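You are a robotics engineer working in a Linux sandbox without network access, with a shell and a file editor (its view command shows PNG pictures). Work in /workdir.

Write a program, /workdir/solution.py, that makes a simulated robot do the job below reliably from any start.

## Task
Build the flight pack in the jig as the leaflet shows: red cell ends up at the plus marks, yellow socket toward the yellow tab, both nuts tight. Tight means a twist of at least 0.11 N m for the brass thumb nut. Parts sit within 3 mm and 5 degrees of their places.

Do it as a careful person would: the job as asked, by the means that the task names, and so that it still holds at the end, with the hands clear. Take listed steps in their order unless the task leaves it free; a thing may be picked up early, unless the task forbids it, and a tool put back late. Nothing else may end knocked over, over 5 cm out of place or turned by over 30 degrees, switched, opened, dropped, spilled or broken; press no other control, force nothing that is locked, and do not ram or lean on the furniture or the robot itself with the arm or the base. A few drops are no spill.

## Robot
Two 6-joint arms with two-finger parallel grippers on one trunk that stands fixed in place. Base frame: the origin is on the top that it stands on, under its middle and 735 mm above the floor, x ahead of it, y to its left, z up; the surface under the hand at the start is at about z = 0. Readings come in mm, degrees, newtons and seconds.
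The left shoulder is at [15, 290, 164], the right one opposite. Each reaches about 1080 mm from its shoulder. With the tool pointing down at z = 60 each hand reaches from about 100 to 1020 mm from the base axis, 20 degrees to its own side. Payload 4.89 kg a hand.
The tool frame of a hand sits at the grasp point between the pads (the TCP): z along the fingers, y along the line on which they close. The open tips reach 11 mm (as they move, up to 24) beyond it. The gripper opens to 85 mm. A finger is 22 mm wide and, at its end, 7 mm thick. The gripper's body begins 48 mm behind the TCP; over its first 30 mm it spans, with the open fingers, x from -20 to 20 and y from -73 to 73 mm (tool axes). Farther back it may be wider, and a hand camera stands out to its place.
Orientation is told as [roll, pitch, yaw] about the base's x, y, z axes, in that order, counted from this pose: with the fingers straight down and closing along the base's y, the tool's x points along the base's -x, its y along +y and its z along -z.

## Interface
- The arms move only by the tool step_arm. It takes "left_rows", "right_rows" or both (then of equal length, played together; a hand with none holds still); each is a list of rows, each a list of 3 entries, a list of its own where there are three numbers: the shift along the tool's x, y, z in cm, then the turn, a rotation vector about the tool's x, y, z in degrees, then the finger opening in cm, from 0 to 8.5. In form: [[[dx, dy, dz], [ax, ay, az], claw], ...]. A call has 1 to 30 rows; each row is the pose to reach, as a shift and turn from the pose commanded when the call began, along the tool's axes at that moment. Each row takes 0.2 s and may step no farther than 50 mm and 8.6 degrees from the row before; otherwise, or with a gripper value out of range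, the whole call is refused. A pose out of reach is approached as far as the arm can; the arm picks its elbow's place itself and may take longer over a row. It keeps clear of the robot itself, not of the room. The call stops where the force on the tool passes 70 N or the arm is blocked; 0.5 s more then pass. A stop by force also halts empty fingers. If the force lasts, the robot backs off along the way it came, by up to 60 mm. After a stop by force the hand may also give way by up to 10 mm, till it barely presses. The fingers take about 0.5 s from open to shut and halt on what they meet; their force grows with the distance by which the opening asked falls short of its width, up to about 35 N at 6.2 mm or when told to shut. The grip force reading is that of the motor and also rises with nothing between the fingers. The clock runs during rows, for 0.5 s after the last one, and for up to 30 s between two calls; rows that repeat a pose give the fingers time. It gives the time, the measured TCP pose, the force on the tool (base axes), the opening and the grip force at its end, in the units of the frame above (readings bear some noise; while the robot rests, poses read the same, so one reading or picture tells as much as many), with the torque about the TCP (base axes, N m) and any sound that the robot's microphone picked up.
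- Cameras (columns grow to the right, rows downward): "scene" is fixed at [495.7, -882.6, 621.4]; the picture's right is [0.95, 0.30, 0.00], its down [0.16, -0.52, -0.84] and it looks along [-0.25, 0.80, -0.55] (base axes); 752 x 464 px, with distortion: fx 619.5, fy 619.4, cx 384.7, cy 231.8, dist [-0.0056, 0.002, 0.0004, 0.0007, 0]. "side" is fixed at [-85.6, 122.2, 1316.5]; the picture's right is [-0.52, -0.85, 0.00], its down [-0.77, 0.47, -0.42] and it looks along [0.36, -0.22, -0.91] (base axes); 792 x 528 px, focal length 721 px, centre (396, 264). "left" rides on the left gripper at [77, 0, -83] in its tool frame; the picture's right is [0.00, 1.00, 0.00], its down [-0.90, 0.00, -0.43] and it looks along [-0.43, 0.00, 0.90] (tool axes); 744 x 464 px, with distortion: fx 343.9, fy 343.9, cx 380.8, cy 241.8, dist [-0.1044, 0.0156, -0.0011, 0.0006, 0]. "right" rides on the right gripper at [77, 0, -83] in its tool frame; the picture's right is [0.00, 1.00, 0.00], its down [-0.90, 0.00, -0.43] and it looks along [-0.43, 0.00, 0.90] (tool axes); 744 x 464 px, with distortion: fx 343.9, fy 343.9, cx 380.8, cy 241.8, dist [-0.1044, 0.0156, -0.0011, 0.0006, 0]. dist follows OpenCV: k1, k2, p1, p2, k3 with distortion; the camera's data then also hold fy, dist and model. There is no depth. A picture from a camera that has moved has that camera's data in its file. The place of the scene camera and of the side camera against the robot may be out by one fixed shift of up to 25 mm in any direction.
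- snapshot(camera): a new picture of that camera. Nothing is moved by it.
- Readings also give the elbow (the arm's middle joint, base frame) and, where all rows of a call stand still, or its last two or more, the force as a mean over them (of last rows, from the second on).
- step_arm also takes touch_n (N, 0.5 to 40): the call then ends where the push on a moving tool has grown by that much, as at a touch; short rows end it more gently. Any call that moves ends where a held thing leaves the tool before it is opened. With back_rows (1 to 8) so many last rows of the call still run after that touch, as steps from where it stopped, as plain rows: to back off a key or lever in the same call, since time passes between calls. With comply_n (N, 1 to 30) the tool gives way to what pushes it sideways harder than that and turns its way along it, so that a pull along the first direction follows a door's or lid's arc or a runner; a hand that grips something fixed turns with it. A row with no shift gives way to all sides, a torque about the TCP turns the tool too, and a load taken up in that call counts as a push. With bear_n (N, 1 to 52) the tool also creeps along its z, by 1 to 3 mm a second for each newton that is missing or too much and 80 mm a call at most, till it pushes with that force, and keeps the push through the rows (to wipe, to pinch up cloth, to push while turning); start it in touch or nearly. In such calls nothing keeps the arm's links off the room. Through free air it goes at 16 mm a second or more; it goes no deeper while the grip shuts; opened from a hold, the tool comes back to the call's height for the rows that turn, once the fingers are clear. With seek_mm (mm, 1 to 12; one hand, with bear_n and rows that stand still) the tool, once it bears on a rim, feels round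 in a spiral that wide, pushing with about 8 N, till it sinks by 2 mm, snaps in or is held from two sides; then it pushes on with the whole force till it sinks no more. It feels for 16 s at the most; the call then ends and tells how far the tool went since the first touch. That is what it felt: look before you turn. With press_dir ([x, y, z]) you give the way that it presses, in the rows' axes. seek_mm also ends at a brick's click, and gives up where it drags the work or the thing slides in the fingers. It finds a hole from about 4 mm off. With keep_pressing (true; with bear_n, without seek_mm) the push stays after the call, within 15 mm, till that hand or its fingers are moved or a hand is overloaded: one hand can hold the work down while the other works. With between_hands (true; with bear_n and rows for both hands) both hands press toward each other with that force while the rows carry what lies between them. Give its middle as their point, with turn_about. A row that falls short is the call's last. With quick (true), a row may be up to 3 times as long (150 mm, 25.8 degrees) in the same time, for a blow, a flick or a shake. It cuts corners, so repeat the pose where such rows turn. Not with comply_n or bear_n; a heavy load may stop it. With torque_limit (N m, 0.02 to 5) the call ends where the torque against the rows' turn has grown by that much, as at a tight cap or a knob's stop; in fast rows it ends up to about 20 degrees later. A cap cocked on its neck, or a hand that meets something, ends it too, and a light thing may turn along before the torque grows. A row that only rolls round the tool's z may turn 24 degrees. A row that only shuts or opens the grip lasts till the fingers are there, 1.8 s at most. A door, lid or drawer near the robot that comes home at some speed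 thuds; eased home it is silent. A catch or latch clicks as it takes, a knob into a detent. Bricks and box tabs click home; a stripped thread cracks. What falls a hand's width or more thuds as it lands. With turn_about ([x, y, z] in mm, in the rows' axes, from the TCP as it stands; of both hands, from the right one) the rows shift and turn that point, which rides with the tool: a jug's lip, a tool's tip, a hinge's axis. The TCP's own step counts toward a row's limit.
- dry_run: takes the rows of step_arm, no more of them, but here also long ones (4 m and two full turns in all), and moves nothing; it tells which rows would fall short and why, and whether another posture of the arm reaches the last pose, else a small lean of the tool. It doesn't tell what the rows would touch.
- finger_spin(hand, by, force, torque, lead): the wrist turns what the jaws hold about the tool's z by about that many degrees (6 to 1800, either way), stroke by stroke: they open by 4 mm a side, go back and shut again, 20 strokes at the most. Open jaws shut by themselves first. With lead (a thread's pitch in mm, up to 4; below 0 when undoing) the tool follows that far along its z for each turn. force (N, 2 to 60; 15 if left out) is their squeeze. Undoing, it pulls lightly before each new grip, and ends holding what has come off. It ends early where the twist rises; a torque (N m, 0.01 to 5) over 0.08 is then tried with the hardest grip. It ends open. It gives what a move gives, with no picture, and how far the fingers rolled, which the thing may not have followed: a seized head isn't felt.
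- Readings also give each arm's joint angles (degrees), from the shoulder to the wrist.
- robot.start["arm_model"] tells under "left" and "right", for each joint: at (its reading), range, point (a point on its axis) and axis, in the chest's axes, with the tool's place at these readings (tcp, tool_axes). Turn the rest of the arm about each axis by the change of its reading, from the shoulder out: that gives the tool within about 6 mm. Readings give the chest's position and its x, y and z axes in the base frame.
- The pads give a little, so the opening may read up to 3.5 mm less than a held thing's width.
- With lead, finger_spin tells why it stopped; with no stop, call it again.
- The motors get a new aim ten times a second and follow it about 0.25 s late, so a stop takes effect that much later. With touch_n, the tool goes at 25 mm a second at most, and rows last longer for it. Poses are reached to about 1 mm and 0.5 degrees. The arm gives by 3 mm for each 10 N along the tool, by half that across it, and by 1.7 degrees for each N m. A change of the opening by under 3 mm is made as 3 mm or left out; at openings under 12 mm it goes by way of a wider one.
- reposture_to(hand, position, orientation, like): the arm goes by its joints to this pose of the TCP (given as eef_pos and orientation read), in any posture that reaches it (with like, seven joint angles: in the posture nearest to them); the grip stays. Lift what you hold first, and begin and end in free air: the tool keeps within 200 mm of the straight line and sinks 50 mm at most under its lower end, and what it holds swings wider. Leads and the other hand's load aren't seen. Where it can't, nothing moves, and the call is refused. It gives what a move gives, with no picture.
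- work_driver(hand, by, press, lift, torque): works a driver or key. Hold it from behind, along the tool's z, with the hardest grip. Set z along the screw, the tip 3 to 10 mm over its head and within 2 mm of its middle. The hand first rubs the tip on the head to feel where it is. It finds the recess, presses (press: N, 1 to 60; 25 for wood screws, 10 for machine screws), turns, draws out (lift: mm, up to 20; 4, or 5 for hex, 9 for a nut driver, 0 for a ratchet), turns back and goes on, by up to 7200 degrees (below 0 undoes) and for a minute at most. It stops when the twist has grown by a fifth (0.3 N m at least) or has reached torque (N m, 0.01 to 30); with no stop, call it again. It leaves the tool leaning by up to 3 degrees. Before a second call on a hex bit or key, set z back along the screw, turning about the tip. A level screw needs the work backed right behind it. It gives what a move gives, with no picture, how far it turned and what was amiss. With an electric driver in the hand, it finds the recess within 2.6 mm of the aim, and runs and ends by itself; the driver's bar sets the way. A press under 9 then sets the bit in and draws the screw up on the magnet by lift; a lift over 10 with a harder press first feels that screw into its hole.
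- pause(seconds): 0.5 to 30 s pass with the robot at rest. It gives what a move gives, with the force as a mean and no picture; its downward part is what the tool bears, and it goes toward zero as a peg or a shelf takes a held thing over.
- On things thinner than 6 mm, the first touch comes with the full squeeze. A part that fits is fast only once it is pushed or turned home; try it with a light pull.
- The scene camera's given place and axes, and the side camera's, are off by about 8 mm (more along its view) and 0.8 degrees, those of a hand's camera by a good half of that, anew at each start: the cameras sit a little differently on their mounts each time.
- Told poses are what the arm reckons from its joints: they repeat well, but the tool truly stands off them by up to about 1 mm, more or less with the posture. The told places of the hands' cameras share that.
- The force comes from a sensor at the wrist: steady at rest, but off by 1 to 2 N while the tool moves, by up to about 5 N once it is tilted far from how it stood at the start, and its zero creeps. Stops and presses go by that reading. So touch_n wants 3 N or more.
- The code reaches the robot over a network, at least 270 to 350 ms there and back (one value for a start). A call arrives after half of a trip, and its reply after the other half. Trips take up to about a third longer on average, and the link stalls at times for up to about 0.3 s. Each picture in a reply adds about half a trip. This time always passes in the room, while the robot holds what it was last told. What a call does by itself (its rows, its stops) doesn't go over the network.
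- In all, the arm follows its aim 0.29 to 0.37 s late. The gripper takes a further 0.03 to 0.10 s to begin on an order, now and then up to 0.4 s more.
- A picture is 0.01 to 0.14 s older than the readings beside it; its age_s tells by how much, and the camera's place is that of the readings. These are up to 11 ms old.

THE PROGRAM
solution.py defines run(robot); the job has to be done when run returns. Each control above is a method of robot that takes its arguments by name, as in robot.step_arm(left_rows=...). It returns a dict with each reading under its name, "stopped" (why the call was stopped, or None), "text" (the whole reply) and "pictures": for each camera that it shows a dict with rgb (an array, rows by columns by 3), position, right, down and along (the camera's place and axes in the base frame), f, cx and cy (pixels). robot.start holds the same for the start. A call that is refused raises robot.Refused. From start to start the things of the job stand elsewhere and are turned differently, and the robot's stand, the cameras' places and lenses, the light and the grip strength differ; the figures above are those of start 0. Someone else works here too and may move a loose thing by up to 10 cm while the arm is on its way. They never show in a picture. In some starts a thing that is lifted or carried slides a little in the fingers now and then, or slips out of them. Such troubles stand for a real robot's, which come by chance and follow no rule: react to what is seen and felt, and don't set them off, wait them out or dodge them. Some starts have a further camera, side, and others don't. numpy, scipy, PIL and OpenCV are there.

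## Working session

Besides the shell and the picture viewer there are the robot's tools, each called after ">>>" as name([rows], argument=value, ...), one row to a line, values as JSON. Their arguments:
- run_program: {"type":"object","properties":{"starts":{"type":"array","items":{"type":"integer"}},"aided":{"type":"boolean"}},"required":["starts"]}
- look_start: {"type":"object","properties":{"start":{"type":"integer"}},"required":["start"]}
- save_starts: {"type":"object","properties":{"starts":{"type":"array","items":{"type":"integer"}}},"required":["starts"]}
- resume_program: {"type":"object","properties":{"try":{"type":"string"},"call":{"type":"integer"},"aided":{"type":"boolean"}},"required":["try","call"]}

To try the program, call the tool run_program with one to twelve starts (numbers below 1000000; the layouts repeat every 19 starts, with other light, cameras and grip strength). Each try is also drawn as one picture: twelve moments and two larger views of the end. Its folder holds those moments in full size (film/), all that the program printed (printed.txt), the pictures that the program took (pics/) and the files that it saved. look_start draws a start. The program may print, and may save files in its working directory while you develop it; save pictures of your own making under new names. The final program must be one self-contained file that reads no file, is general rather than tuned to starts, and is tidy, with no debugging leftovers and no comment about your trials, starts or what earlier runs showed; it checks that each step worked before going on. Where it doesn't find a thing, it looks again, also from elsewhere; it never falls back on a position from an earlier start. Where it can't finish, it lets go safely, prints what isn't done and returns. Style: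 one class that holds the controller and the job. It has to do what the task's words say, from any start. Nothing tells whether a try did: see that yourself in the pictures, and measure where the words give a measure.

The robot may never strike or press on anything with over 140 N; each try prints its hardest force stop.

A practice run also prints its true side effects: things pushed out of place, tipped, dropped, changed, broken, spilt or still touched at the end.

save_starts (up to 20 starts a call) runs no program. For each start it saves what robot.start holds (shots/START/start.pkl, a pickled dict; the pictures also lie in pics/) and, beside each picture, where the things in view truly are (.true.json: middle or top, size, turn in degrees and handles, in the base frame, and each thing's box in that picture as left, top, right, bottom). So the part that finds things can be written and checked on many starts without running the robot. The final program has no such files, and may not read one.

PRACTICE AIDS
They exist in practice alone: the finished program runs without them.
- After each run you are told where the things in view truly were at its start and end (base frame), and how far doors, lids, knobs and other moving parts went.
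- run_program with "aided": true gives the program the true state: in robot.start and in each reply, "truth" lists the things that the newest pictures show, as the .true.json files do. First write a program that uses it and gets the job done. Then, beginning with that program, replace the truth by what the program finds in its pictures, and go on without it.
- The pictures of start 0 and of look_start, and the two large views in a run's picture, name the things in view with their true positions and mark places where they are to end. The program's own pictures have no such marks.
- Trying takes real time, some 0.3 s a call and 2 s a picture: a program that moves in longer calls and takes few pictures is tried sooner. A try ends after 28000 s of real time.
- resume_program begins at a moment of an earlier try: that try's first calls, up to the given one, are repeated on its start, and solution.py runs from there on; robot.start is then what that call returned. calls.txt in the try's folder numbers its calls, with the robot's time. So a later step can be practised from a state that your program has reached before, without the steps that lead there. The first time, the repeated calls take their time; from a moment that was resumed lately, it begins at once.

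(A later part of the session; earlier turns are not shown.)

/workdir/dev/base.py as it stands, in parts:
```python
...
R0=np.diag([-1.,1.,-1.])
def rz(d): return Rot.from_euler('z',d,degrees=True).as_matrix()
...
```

>>> run_program(starts=[0])

```text
start 0: the program ran to its end; ended at 337 s after 223 calls; force stops 0; side effects: none; picture: runs/003_start0/film.png
truly, at the start (base frame, mm): black cell carrier middle [288.0, -265.0, 49.0], turned 127.0 degrees; green contact board middle [149.0, -167.0, 8.0], turned 29.0 degrees; orange pack cover middle [431.0, -348.0, 38.0], turned -137.0 degrees; green lithium cell middle [151.0, 109.0, 35.0], turned 49.0 degrees; green lithium cell middle [290.0, 135.0, 40.0], turned -40.0 degrees; green lithium cell middle [344.0, 160.0, 40.0], turned 89.0 degrees; green lithium cell middle [290.0, 83.0, 40.0], turned 60.0 degrees; green lithium cell middle [419.0, 198.0, 35.0], turned -68.0 degrees; green lithium cell middle [350.0, 83.0, 40.0], turned 160.0 degrees; brass thumb nut middle [91.0, -58.0, 9.0], turned -19.0 degrees; brass thumb nut middle [204.0, -83.0, 9.0], turned 125.0 degrees; leaflet middle [623.0, -3.0, 133.0], turned -82.0 degrees; blue cell stand middle [320.0, 135.0, 12.0], turned -90.0 degrees
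truly, at the end (base frame, mm): black cell carrier middle [288.0, -265.0, 49.0], turned 127.0 degrees; green contact board middle [149.0, -167.0, 8.0], turned 29.0 degrees; orange pack cover middle [431.0, -348.0, 38.0], turned -137.0 degrees; green lithium cell middle [151.0, 109.0, 35.0], turned 49.0 degrees; green lithium cell middle [290.0, 135.0, 40.0], turned -40.0 degrees; green lithium cell middle [344.0, 160.0, 40.0], turned 89.0 degrees; green lithium cell middle [290.0, 83.0, 40.0], turned 60.0 degrees; green lithium cell middle [419.0, 198.0, 35.0], turned -68.0 degrees; green lithium cell middle [350.0, 83.0, 40.0], turned 160.0 degrees; brass thumb nut middle [91.0, -58.0, 9.0], turned -19.0 degrees; brass thumb nut middle [204.0, -83.0, 9.0], turned 125.0 degrees; blue cell stand middle [320.0, 135.0, 12.0], turned -90.0 degrees
20.0, 3.4, 0.0, 120.4, 101.5, 79.1, 25.0]
right cover [ 433.8 -351.1  120.1] [-0.1, 0.2, -47.1] [-10.2, -9.1, 0.0, 133.4, 124.1, 90.0, 36.9]
right cover [ 434.2 -344.8  138.4] [0.0, -0.2, -137.1] [-9.1, -10.6, 0.0, 131.4, 120.7, 90.1, 128.1]
right cover [ 428.5 -351.1  138.5] [0.0, 0.2, 43.1] [-10.3, -11.8, 0.0, 132.3, 120.4, 90.1, -53.3]
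right cover [ 431.1 -327.   126.7] [-0.3, -15.0, -90.0] [3.3, -5.5, 0.0, 130.4, 123.8, 104.9, 93.4]
right board [ 157.3 -181.3   48.3] [-0.1, 0.0, -61.0] [36.4, -23.6, 0.0, 155.8, 132.1, 90.0, 97.5]
right board [ 143.1 -177.7  142. ] [-0.7, 0.1, -136.5] [38.8, -37.2, 0.0, 144.8, 107.6, 89.3, 175.3]
right board [ 159.1 -190.1  150.5] [-3.9, 18.1, -84.7] [9.6, -54.0, 0.0, 148.3, 91.6, 71.7, 93.2]
right board [ 149.3 -165.9   59.2] [0.0, -15.1, -99.9] [48.6, -11.2, 0.0, 143.8, 119.7, 97.8, 149.4]
right nut [ 204.8 -104.2   42.9] [0.0, -0.2, -90.2] [42.8, -3.7, 0.0, 144.3, 140.5, 90.2, 133.0]
right nut [225.4 -82.6  42.4] [0.3, 0.0, -0.1] [42.8, 0.4, 0.0, 140.6, 141.2, 89.8, 42.9]
right nut [236.1 -82.8  33.7] [0.1, 19.9, 0.1] [34.1, 6.8, 0.0, 132.3, 122.4, 78.9, 32.4]
left jig [383.7 -71.8 232.2] [0.1, 25.0, 0.3] [37.2, 21.7, 0.0, 78.9, 80.3, 75.2, 34.8]
left jig [335.  -71.8 125.9] [-0.1, -0.2, -0.1] [47.0, 15.4, 0.0, 106.3, 121.9, 90.0, 46.9]
left jig [351.7 -89.5 125.7] [0.3, -0.1, 90.2] [46.9, 18.5, 0.0, 102.0, 120.2, 89.8, 137.1]
left jig [351.9 -54.5 125.9] [0.2, 0.2, -90.3] [44.6, 14.8, 0.0, 107.1, 121.9, 90.3, -45.6]
left jig [357.5 -66.2 107.6] [-0.3, 9.7, 44.9] [40.6, 16.8, 0.0, 108.1, 124.3, 80.3, 85.6]
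left jig [357.4 -78.  107.8] [0.0, 10.1, -45.1] [45.7, 23.0, 0.0, 96.2, 109.1, 89.9, 0.6]
left stand [307.5 134.9 126.1] [0.0, 0.4, 0.1] [28.1, -10.1, 0.0, 133.2, 122.8, 89.8, 28.2]
left stand [320.  121.3 126.4] [0.2, 0.0, 90.2] [29.2, -7.2, 0.0, 130.8, 123.4, 89.9, 119.4]
left stand [352.9 135.1 122.4] [0.0, 25.0, 0.0] [19.8, 5.7, 0.0, 115.8, 97.9, 81.7, 18.1]
left stand [304.1 162.3 122.2] [0.0, -10.0, -60.1] [19.6, -19.3, 0.0, 143.0, 131.4, 83.5, -40.1]
left cell [164.2 109.1 102.7] [0.2, 0.2, 0.4] [47.3, -16.3, 0.0, 141.7, 125.1, 89.9, 47.7]
left cell [150.8 120.9 102.4] [0.2, 0.0, 89.8] [47.6, -19.5, 0.0, 143.7, 124.0, 89.9, 137.4]
left cell [147.4 120.1 148.4] [0.6, -0.1, 127.5] [47.9, -24.5, 0.0, 138.6, 114.0, 89.4, 175.4]
left post [147.9 118.2 249.9] [1.2, 0.2, 127.5] [47.5, -29.3, 0.0, 125.6, 96.3, 88.8, 175.0]
left post [ 50.2 -51.2 237.5] [-0.3, -0.1, 89.9] [74.9, -3.2, 0.0, 109.3, 106.0, 90.3, 164.8]
```

```bash
cd /workdir; ls runs/003_start0; cat > dev/show.py <<'EOF'
import pickle,sys,cv2,numpy as np
def mont(ims,cols,fn):
    H=max(i.shape[0] for i in ims);W=max(i.shape[1] for i in ims)
    M=np.zeros((H*((len(ims)+cols-1)//cols),W*cols,3),np.uint8)
    for k,i in enumerate(ims): M[(k//cols)*H:(k//cols)*H+i.shape[0],(k%cols)*W:(k%cols)*W+i.shape[1]]=i
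    cv2.imwrite(fn,M[:,:,::-1])
EOF
python3 -c "
import sys;sys.path.insert(0,'dev')
from show import *
L=pickle.load(open('runs/003_start0/views.pkl','rb'))
for i,l in enumerate(L): print(i,l[0],l[1],end='; ')
def crop(i,w=260,h=170,z=3,dy=0,g=1):
    im=L[i][2]['rgb'][242+dy-h//2:242+dy+h//2,381-w//2:381+w//2]
    im=(255*(im/255.)**g).astype(np.uint8)
    return cv2.resize(im,None,fx=z,fy=z,interpolation=cv2.INTER_CUBIC)
mont([crop(10,g=.6),crop(11,g=.6),crop(15,g=.6),crop(16,g=.6),crop(9,390,254,2),crop(8,390,254,2)],2,'v/a.png')
"
```

```text
calls.txt
film
film.png
pics
printed.txt
solution.py
views.pkl
0 right jig; 1 right jig; 2 right jig; 3 right jig; 4 right jig; 5 right jig; 6 right jig; 7 right jig; 8 right jig; 9 right jig; 10 right carrier; 11 right carrier; 12 right carrier; 13 right carrier; 14 right carrier; 15 right carrier; 16 right carrier; 17 right cover; 18 right cover; 19 right cover; 20 right cover; 21 right cover; 22 right board; 23 right board; 24 right board; 25 right board; 26 right nut; 27 right nut; 28 right nut; 29 left jig; 30 left jig; 31 left jig; 32 left jig; 33 left jig; 34 left jig; 35 left stand; 36 left stand; 37 left stand; 38 left stand; 39 left cell; 40 left cell; 41 left cell; 42 left post; 43 left post; 
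```

View /workdir/v/a.png

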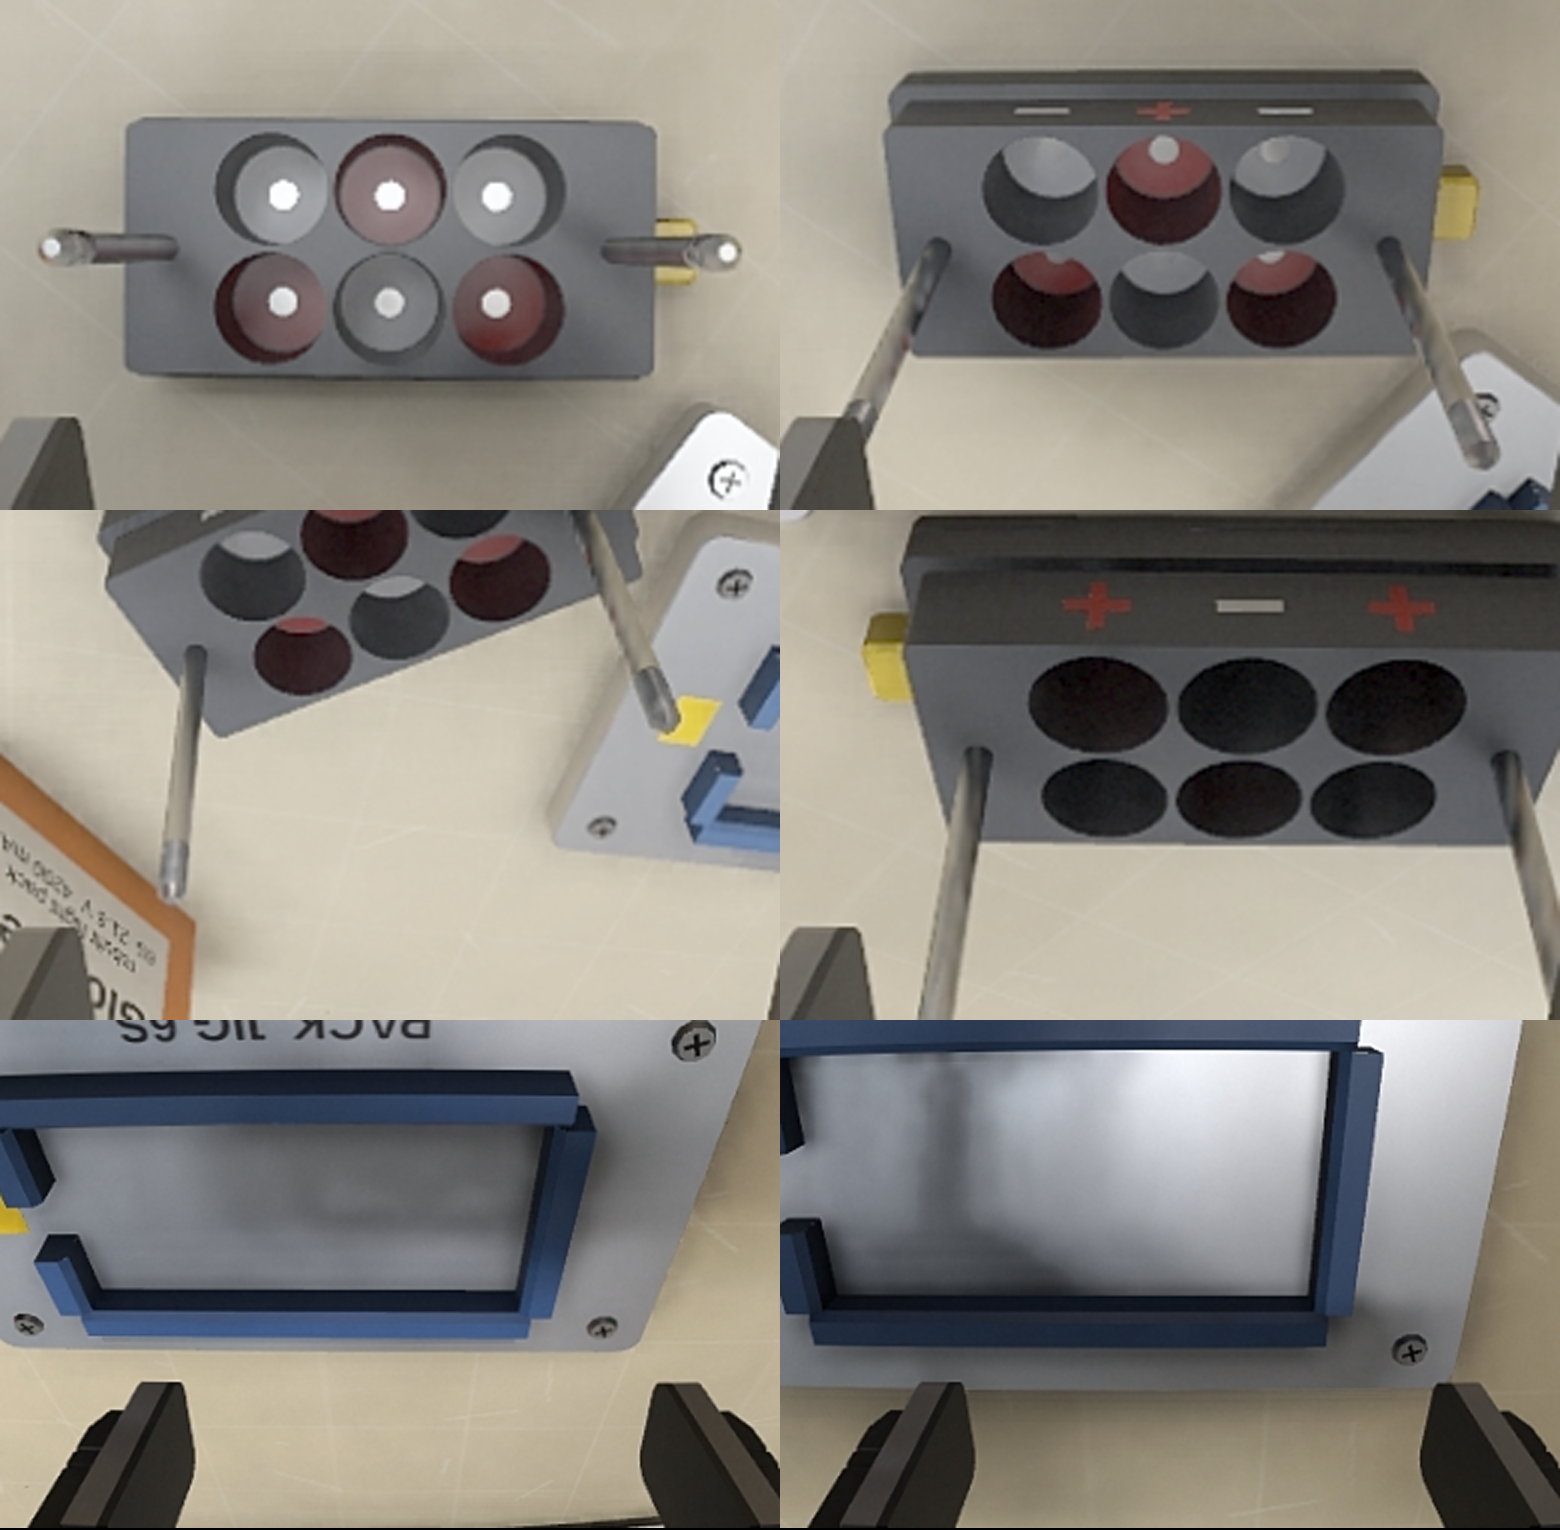

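```bash
cd /workdir; python3 -c "
import sys;sys.path.insert(0,'dev')
from show import *
L=pickle.load(open('runs/003_start0/views.pkl','rb'))
def crop(i,w=260,h=170,z=2,dy=0,dx=0,g=1):
    im=L[i][2]['rgb'][242+dy-h//2:242+dy+h//2,381+dx-w//2:381+dx+w//2]
    im=(255*(im/255.)**g).astype(np.uint8)
    return cv2.resize(im,None,fx=z,fy=z,interpolation=cv2.INTER_CUBIC)
f=lambda i: cv2.resize(L[i][2]['rgb'],(520,340),interpolation=cv2.INTER_AREA)
mont([crop(17),crop(22),crop(25),crop(26,104,68,5),crop(28,104,68,5),crop(39),crop(37),f(42),f(43)],3,'v/a.png')
"
```

```text
(no output)
```

View /workdir/v/a.png

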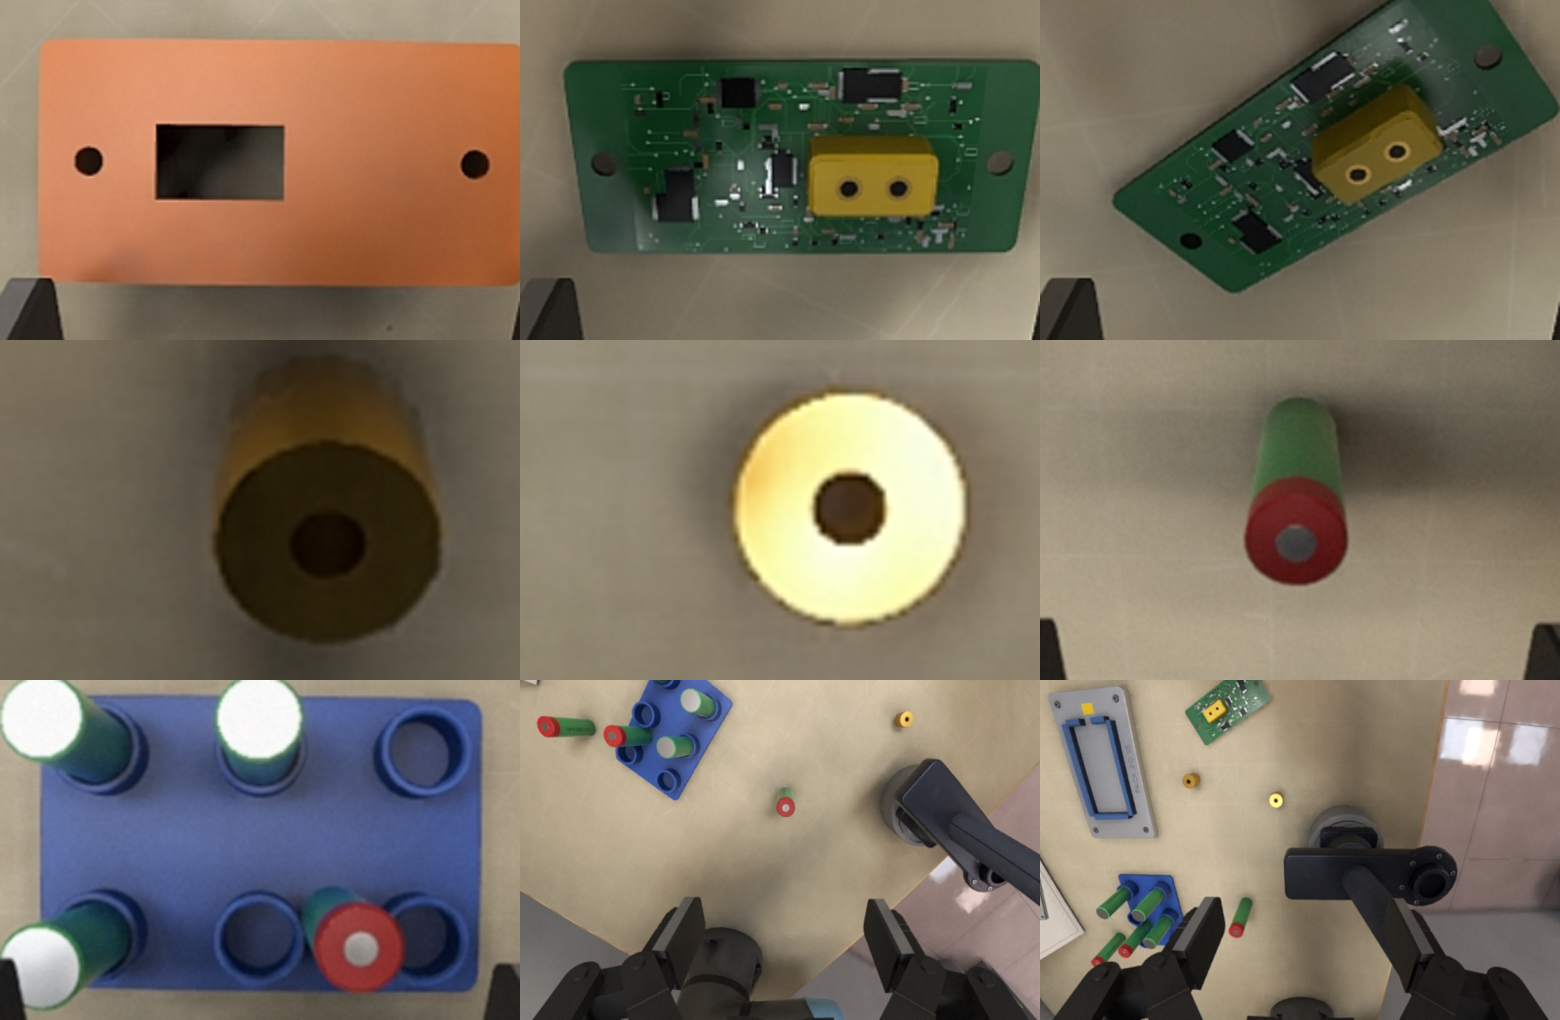

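```bash
cd /workdir; python3 -c "
import sys;sys.path.insert(0,'dev')
from show import *
from base import *
L=pickle.load(open('runs/003_start0/views.pkl','rb'))
np.set_printoptions(precision=2,suppress=True)
for i,(h,n,p,(t,R),q) in enumerate(L):
    if i%2: continue
    C=np.array([p['right'],p['down'],p['along']]).T
    print(i,h,R.T@(p['position']-t), Rot.from_matrix(R.T@C).as_euler('xyz',degrees=True))
for s in range(19):
    st=pickle.load(open(f'shots/{s}/start.pkl','rb'))
    o=[]
    for h in ('left','right'):
        p=st['pictures'][h]; t=np.array(st[h+'_eef_pos']); R=Rot.from_euler('xyz',st[h+'_orientation'],degrees=True).as_matrix()@R0
        C=np.array([p['right'],p['down'],p['along']]).T
        o+=[R.T@(p['position']-t), Rot.from_matrix(R.T@C).as_euler('xyz',degrees=True),p['f'],p['cx'],p['cy'],p['dist'][:2]]
    print(s,*o)
"
```

```text
0 right [ 76.86  -0.72 -82.57] [-25.46   0.03  89.92]
2 right [ 76.89  -0.32 -82.8 ] [-25.52   0.01  90.01]
4 right [ 76.94   0.01 -82.9 ] [-25.44  -0.02  89.91]
6 right [ 76.41  -0.14 -83.17] [-25.46  -0.04  89.91]
8 right [ 76.87  -0.3  -82.71] [-25.43  -0.03  89.94]
10 right [ 77.13  -0.15 -82.74] [-25.5   -0.01  89.93]
12 right [ 76.53  -0.22 -82.67] [-25.49   0.01  89.89]
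14 right [ 76.58   0.24 -83.03] [-25.5   -0.09  89.95]
16 right [ 76.44   0.11 -82.49] [-25.53  -0.03  89.93]
18 right [ 76.57  -0.11 -82.83] [-25.49  -0.05  89.91]
20 right [ 77.33  -0.08 -82.93] [-25.48   0.06  89.96]
22 right [ 76.24  -0.3  -82.8 ] [-25.45  -0.02  89.98]
24 right [ 76.35  -0.08 -82.86] [-25.45  -0.1   89.92]
26 right [ 76.71  -0.07 -82.77] [-25.5   -0.01  89.94]
28 right [ 77.37  -0.48 -82.7 ] [-25.44   0.04  89.96]
30 left [ 78.41  -0.58 -82.77] [-25.42   0.01  89.96]
32 left [ 76.28  -1.91 -82.34] [-25.47  -0.01  89.91]
34 left [ 77.34  -1.95 -82.62] [-25.46  -0.04  89.96]
36 left [ 77.79   2.16 -82.69] [-25.51   0.    89.9 ]
38 left [ 76.96  -1.91 -82.72] [-25.46   0.02  89.95]
40 left [ 77.21   1.72 -82.39] [-25.49  -0.02  89.93]
42 left [ 76.19   1.87 -82.71] [-25.52   0.04  89.92]
0 [ 78.6   -0.64 -82.5 ] [-25.48   0.01  89.94] 343.9 380.8 241.8 [-0.1   0.02] [ 77.1   -0.53 -82.9 ] [-25.44   0.02  89.91] 343.9 380.8 241.8 [-0.1   0.02]
1 [ 78.2   0.  -82.8] [-25.49  -0.1   89.93] 343.9 380.8 241.8 [-0.1   0.02] [ 76.8   -0.34 -83.  ] [-25.52  -0.03  89.95] 343.9 380.8 241.8 [-0.1   0.02]
2 [ 79.4    1.62 -81.9 ] [-25.35   0.13  90.07] 343.9 380.8 241.8 [-0.1   0.02] [ 77.4    0.06 -82.9 ] [-25.38   0.08  90.01] 343.9 380.8 241.8 [-0.1   0.02]
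3 [ 77.1  -1.5 -82.7] [-25.5    0.04  90.01] 343.9 380.8 241.8 [-0.1   0.02] [ 76.7  -0.2 -82.6] [-25.53   0.05  90.01] 343.9 380.8 241.8 [-0.1   0.02]
4 [ 76.4  -1.4 -82.4] [-25.52   0.07  90.  ] 343.9 380.8 241.8 [-0.1   0.02] [ 76.8    0.03 -82.7 ] [-25.53   0.11  89.98] 343.9 380.8 241.8 [-0.1   0.02]
5 [ 78.    0.7 -82.8] [-25.47   0.03  90.1 ] 343.9 380.8 241.8 [-0.1   0.02] [ 77.1   -0.33 -82.9 ] [-25.5    0.07  90.02] 343.9 380.8 241.8 [-0.1   0.02]
6 [ 78.2    0.96 -82.7 ] [-25.55   0.03  89.93] 343.9 380.8 241.8 [-0.1   0.02] [ 77.1   -0.43 -82.7 ] [-25.56   0.05  89.92] 343.9 380.8 241.8 [-0.1   0.02]
7 [ 74.56   0.6  -82.53] [-25.41   0.02  90.  ] 343.9 380.8 241.8 [-0.1   0.02] [ 76.6   -0.03 -82.7 ] [-25.47   0.07  90.01] 343.9 380.8 241.8 [-0.1   0.02]
8 [ 79.46   1.9  -80.84] [-25.49   0.    89.92] 343.9 380.8 241.8 [-0.1   0.02] [ 77.14   0.03 -82.87] [-25.53   0.06  89.99] 343.9 380.8 241.8 [-0.1   0.02]
9 [ 78.14  -1.5  -82.46] [-25.47  -0.07  90.04] 343.9 380.8 241.8 [-0.1   0.02] [ 76.8   -0.53 -83.1 ] [-25.51  -0.02  90.03] 343.9 380.8 241.8 [-0.1   0.02]
10 [ 77.6  -1.2 -82.4] [-25.4   -0.06  89.99] 343.9 380.8 241.8 [-0.1   0.02] [ 77.1  -0.5 -83.4] [-25.42  -0.01  90.  ] 343.9 380.8 241.8 [-0.1   0.02]
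11 [ 75.4   -0.43 -82.8 ] [-25.46  -0.03  89.95] 343.9 380.8 241.8 [-0.1   0.02] [ 76.7   0.3 -82.8] [-25.49   0.03  89.99] 343.9 380.8 241.8 [-0.1   0.02]
12 [ 74.5   -0.43 -82.6 ] [-25.44  -0.01  89.92] 343.9 380.8 241.8 [-0.1   0.02] [ 76.6   0.5 -83. ] [-25.44  -0.    89.98] 343.9 380.8 241.8 [-0.1   0.02]
13 [ 75.9   2.  -82.6] [-25.47   0.02  90.05] 343.9 380.8 241.8 [-0.1   0.02] [ 77.1   0.2 -82.7] [-25.49   0.06  90.03] 343.9 380.8 241.8 [-0.1   0.02]
14 [ 76.2  -1.7 -82.7] [-25.48   0.02  90.03] 343.9 380.8 241.8 [-0.1   0.02] [ 76.5   -0.16 -82.9 ] [-25.51  -0.02  90.  ] 343.9 380.8 241.8 [-0.1   0.02]
15 [ 76.     1.33 -82.9 ] [-25.49   0.02  90.17] 343.9 380.8 241.8 [-0.1   0.02] [ 77.2    0.27 -82.8 ] [-25.53   0.06  90.15] 343.9 380.8 241.8 [-0.1   0.02]
16 [ 77.8   -0.94 -82.7 ] [-25.48   0.05  90.06] 343.9 380.8 241.8 [-0.1   0.02] [ 76.85  -0.49 -83.14] [-25.45   0.05  90.01] 343.9 380.8 241.8 [-0.1   0.02]
17 [ 76.2  -1.2 -82.7] [-25.55  -0.03  89.98] 343.9 380.8 241.8 [-0.1   0.02] [ 80.3   0.2 -81.1] [-25.49   0.02  89.95] 343.9 380.8 241.8 [-0.1   0.02]
18 [ 74.7   0.3 -82.5] [-25.52  -0.05  89.99] 343.9 380.8 241.8 [-0.1   0.02] [ 76.9   0.5 -82.7] [-25.52  -0.05  89.99] 343.9 380.8 241.8 [-0.1   0.02]
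```

```bash
cd /workdir; python3 -c "
import sys;sys.path.insert(0,'dev')
from show import *
ims=[]
for s in range(19):
    st=pickle.load(open(f'shots/{s}/start.pkl','rb'))
    ims.append(cv2.resize(st['pictures']['right']['rgb'],(372,232),interpolation=cv2.INTER_AREA))
mont(ims,4,'v/a.png')
"
```

```text
(no output)
```

View /workdir/v/a.png

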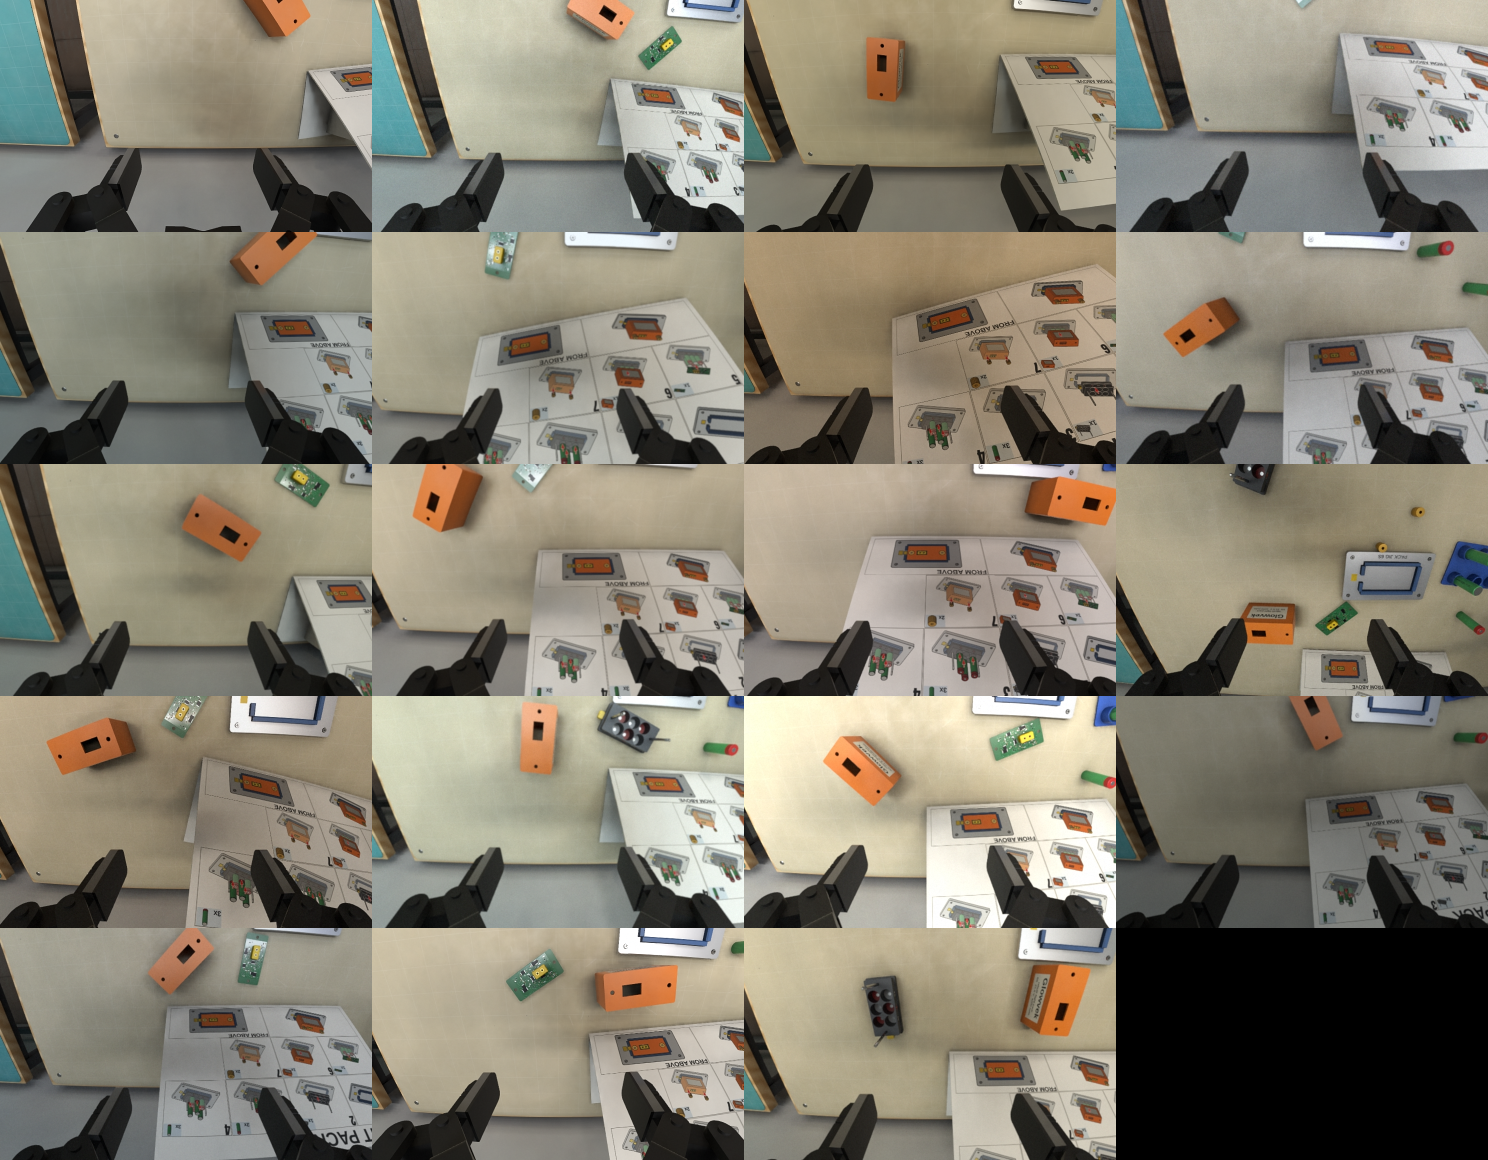

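```bash
cd /workdir; cat > dev/meas.py <<'EOF'
"""dev: parametric edge fit for measuring the parts"""
import numpy as np, cv2, pickle
from scipy.spatial import ConvexHull
from scipy.spatial.transform import Rotation as Rot
from base import rz,rx,ry,R0
RM=Rot.from_euler('xyz',[-25.48,0,90],degrees=True).as_matrix(); TM=np.array([77,0,-82.8])
def proj(p,Rc,tc,P):
    q=(P-tc)@Rc; x=q[:,0]/q[:,2]; y=q[:,1]/q[:,2]; k1,k2,p1,p2,k3=p['dist']; r=x*x+y*y; g=1+k1*r+k2*r*r
    return np.c_[p['f']*(x*g+2*p1*x*y+p2*(r+2*x*x))+p['cx'],p['fy']*(y*g+p1*(r+2*y*y)+2*p2*x*y)+p['cy']]
def rounded(lx,ly,r,n=4,c=(0,0)):
    o=[]
    for k,(sx,sy) in enumerate([(1,1),(-1,1),(-1,-1),(1,-1)]):
        for a in np.linspace(0,np.pi/2,n)+k*np.pi/2: o.append((c[0]+sx*(lx/2-r)+r*np.cos(a),c[1]+sy*(ly/2-r)+r*np.sin(a)))
    return np.array(o)
def circle(d,c=(0,0),n=32):
    a=np.arange(n)*2*np.pi/n; return np.c_[c[0]+d/2*np.cos(a),c[1]+d/2*np.sin(a)]
def flat(o,z): return np.c_[o,np.full(len(o),z)]
def prism(o,z0,z1): return np.r_[flat(o,z0),flat(o,z1)]
def blocked(V,C,P):
    E=ConvexHull(V).equations; a=E[:,:3]@C+E[:,3]+0.15; b=P@E[:,:3].T+E[:,3]+0.15
    with np.errstate(divide='ignore',invalid='ignore'): t=a/(a-b)
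    lo=np.where((a>0)&(b<=0),t,0).max(1); hi=np.where((a<=0)&(b>0),t,1).min(1)
    return ~((a>0)&(b>0)).any(1)&(lo<hi)
def sample(parts,p,Rc,tc,step=3):
    S=[];off=0
    for V,kind in parts:
        if kind!='occ':
            q=(V-tc)@Rc; uv=(q[:,:2]/q[:,2:]*p['f']).astype(np.float32); h=cv2.convexHull(uv,returnPoints=False)[:,0]
            for a,b in zip(h,np.roll(h,-1)):
                L=np.linalg.norm(uv[a]-uv[b]); n=max(1,int(L/step))
                if L<0.7: continue
                for w in (np.arange(n)+.5)/n: S.append((a+off,b+off,w))
        off+=len(V)
    S=np.array(S); return S[:,0].astype(int),S[:,1].astype(int),S[:,2:]
def fit(views,model,x0,free,cam,prior={},ranges=(6,4,3,2,2,1.5,1.5),draw=None,names=None):
    x=dict(x0); keys=list(free)
    def allv(x): return np.concatenate([V for V,k in model(x)])
    for rg in ranges:
        parts=model(x); A=allv(x); obs=[]
        for v in views:
            p=v['p']; Rc,tc=cam(v,x); a,b,w=sample(parts,p,Rc,tc); P=A[a]*(1-w)+A[b]*w
            ok=np.ones(len(P),bool)
            for V,k in parts:
                if k!='flat': ok&=~blocked(V,tc,P)
            uv=proj(p,Rc,tc,P); t=proj(p,Rc,tc,P+(A[b]-A[a])*1e-3)-uv; t/=np.linalg.norm(t,axis=1)[:,None]; n=np.c_[t[:,1],-t[:,0]]
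            ok&=(uv[:,0]>8)&(uv[:,0]<736)&(uv[:,1]>8)&(uv[:,1]<456)&~((uv[:,1]>280)&(abs(uv[:,0]-390)>95))&(uv[:,1]<420)
            s=np.arange(-rg-1,rg+1.01,.25); im=cv2.GaussianBlur(p['rgb'].astype(np.float32),(0,0),.6)
            q=(uv[:,None]+n[:,None]*s[None,:,None]).astype(np.float32); pr=cv2.remap(im,q[...,0],q[...,1],cv2.INTER_CUBIC)
            g=np.linalg.norm(pr[:,4:]-pr[:,:-4],axis=2); ss=s[2:-2]
            pk=np.zeros_like(g); pk[:,1:-1]=g[:,1:-1]*((g[:,1:-1]>=g[:,2:])&(g[:,1:-1]>g[:,:-2]))
            i=np.clip((pk**.5*np.exp(-.5*(ss/rg)**2)).argmax(1),1,len(ss)-2); r=np.arange(len(i))
            d=ss[i]+.25*np.clip(.5*(g[r,i-1]-g[r,i+1])/(g[r,i-1]-2*g[r,i]+g[r,i+1]-1e-9),-1,1)
            ok&=pk[r,i]>5
            obs.append((v,a[ok],b[ok],w[ok],(uv+n*d[:,None])[ok],n[ok],uv[ok]))
        def res(x):
            A=allv(x); return np.concatenate([((proj(v['p'],*cam(v,x),A[a]*(1-w)+A[b]*w)-t)*n).sum(1) for v,a,b,w,t,n,_ in obs])
        r0=res(x); J=np.array([(res({**x,k:x[k]+1e-3})-r0)/1e-3 for k in keys]).T
        W=np.array([1/prior.get(k,prior.get(k.rstrip('0123456789_'),10.)) for k in keys])**2; dx=np.zeros(len(keys)); e=np.array([x[k]-x0[k] for k in keys])
        for it in range(8):
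            r=r0+J@dx; w=1/(1+(r/(rg*.3))**2)**2*.5
            H=J.T@(J*w[:,None])+np.diag(W); dx=-np.linalg.solve(H,J.T@(w*r0)+W*e)
        for k,d in zip(keys,dx): x[k]+=d
    r=res(x); print('n',len(r),'mad',np.median(abs(r)).round(3),'inl',(abs(r)<1).mean().round(2))
    ims=[]
    if draw:
        A=allv(x)
        for v,a,b,w,t,n,_ in obs:
            uv=proj(v['p'],*cam(v,x),A[a]*(1-w)+A[b]*w); c=(uv.min(0)+uv.max(0))/2; z,W_,H_=draw
            M=np.array([[z,0,W_/2-z*c[0]],[0,z,H_/2-z*c[1]]]); im=cv2.warpAffine((255*(v['p']['rgb']/255)**.7).astype(np.uint8),M,(W_,H_),flags=cv2.INTER_CUBIC)
            for u in uv: cv2.circle(im,tuple(np.round(M@[*u,1]).astype(int)),1,(255,0,255),-1)
            ims.append(im)
    return x,ims
def place(x,parts):
    R=rz(x['yaw']); return [(V@R.T+[x['x'],x['y'],x.get('z',0)],k) for V,k in parts]
def load(fn):
    return [dict(i=i,h=h,name=n,p=p,t=t,R=R,q=q) for i,(h,n,p,(t,R),q) in enumerate(pickle.load(open(fn,'rb')))]
def cam_told(v,x):
    p=v['p']; C=np.array([p['right'],p['down'],p['along']]).T; u,_,w=np.linalg.svd(C); C=u@w; h=v['h'][0]; g=lambda k:x.get(k,0); i=v['i']
    C2=Rot.from_rotvec([g(f'va_{i}'),g(f'vb_{i}'),g(f'vc_{i}')],degrees=True).as_matrix()@C@Rot.from_rotvec([g(h+'a'),g(h+'b'),g(h+'c')],degrees=True).as_matrix()
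    return C2,p['position']+v['R']@[g(h+'x'),g(h+'y'),g(h+'z')]+[g(f'vx_{i}'),g(f'vy_{i}'),g(f'vz_{i}')]
def cam_tcp(v,x):
    h=v['h'][0]; g=lambda k:x.get(k,0); i=v['i']
    return Rot.from_rotvec([g(f'va_{i}'),g(f'vb_{i}'),g(f'vc_{i}')],degrees=True).as_matrix()@v['R']@RM@Rot.from_rotvec([g(h+'a'),g(h+'b'),g(h+'c')],degrees=True).as_matrix(),v['t']+v['R']@(TM+[g(h+'x'),g(h+'y'),g(h+'z')])+[g(f'vx_{i}'),g(f'vy_{i}'),g(f'vz_{i}')]
EOF
cat > dev/m1.py <<'EOF'
import sys;sys.path.insert(0,'dev')
from meas import *
from show import mont
from scipy.optimize import least_squares
np.set_printoptions(precision=2,suppress=True)
L=load('runs/003_start0/views.pkl'); V=[v for v in L if v['name']=='jig']
# orthophotos at z=10
ims=[]
for v in V[:1]+V[2:3]+V[3:4]+V[6:7]:
    X,Y=np.meshgrid(np.arange(280,420,.3),np.arange(-180,40,.3),indexing='ij'); P=np.c_[X.ravel(),Y.ravel(),np.full(X.size,10)]
    uv=proj(v['p'],*cam_told(v,{}),P).reshape(*X.shape,2).astype(np.float32); ims.append(cv2.remap(v['p']['rgb'],uv[...,0],uv[...,1],cv2.INTER_CUBIC))
mont(ims,2,'v/a.png')
EOF
python3 dev/m1.py
```

```text
(no output)
```

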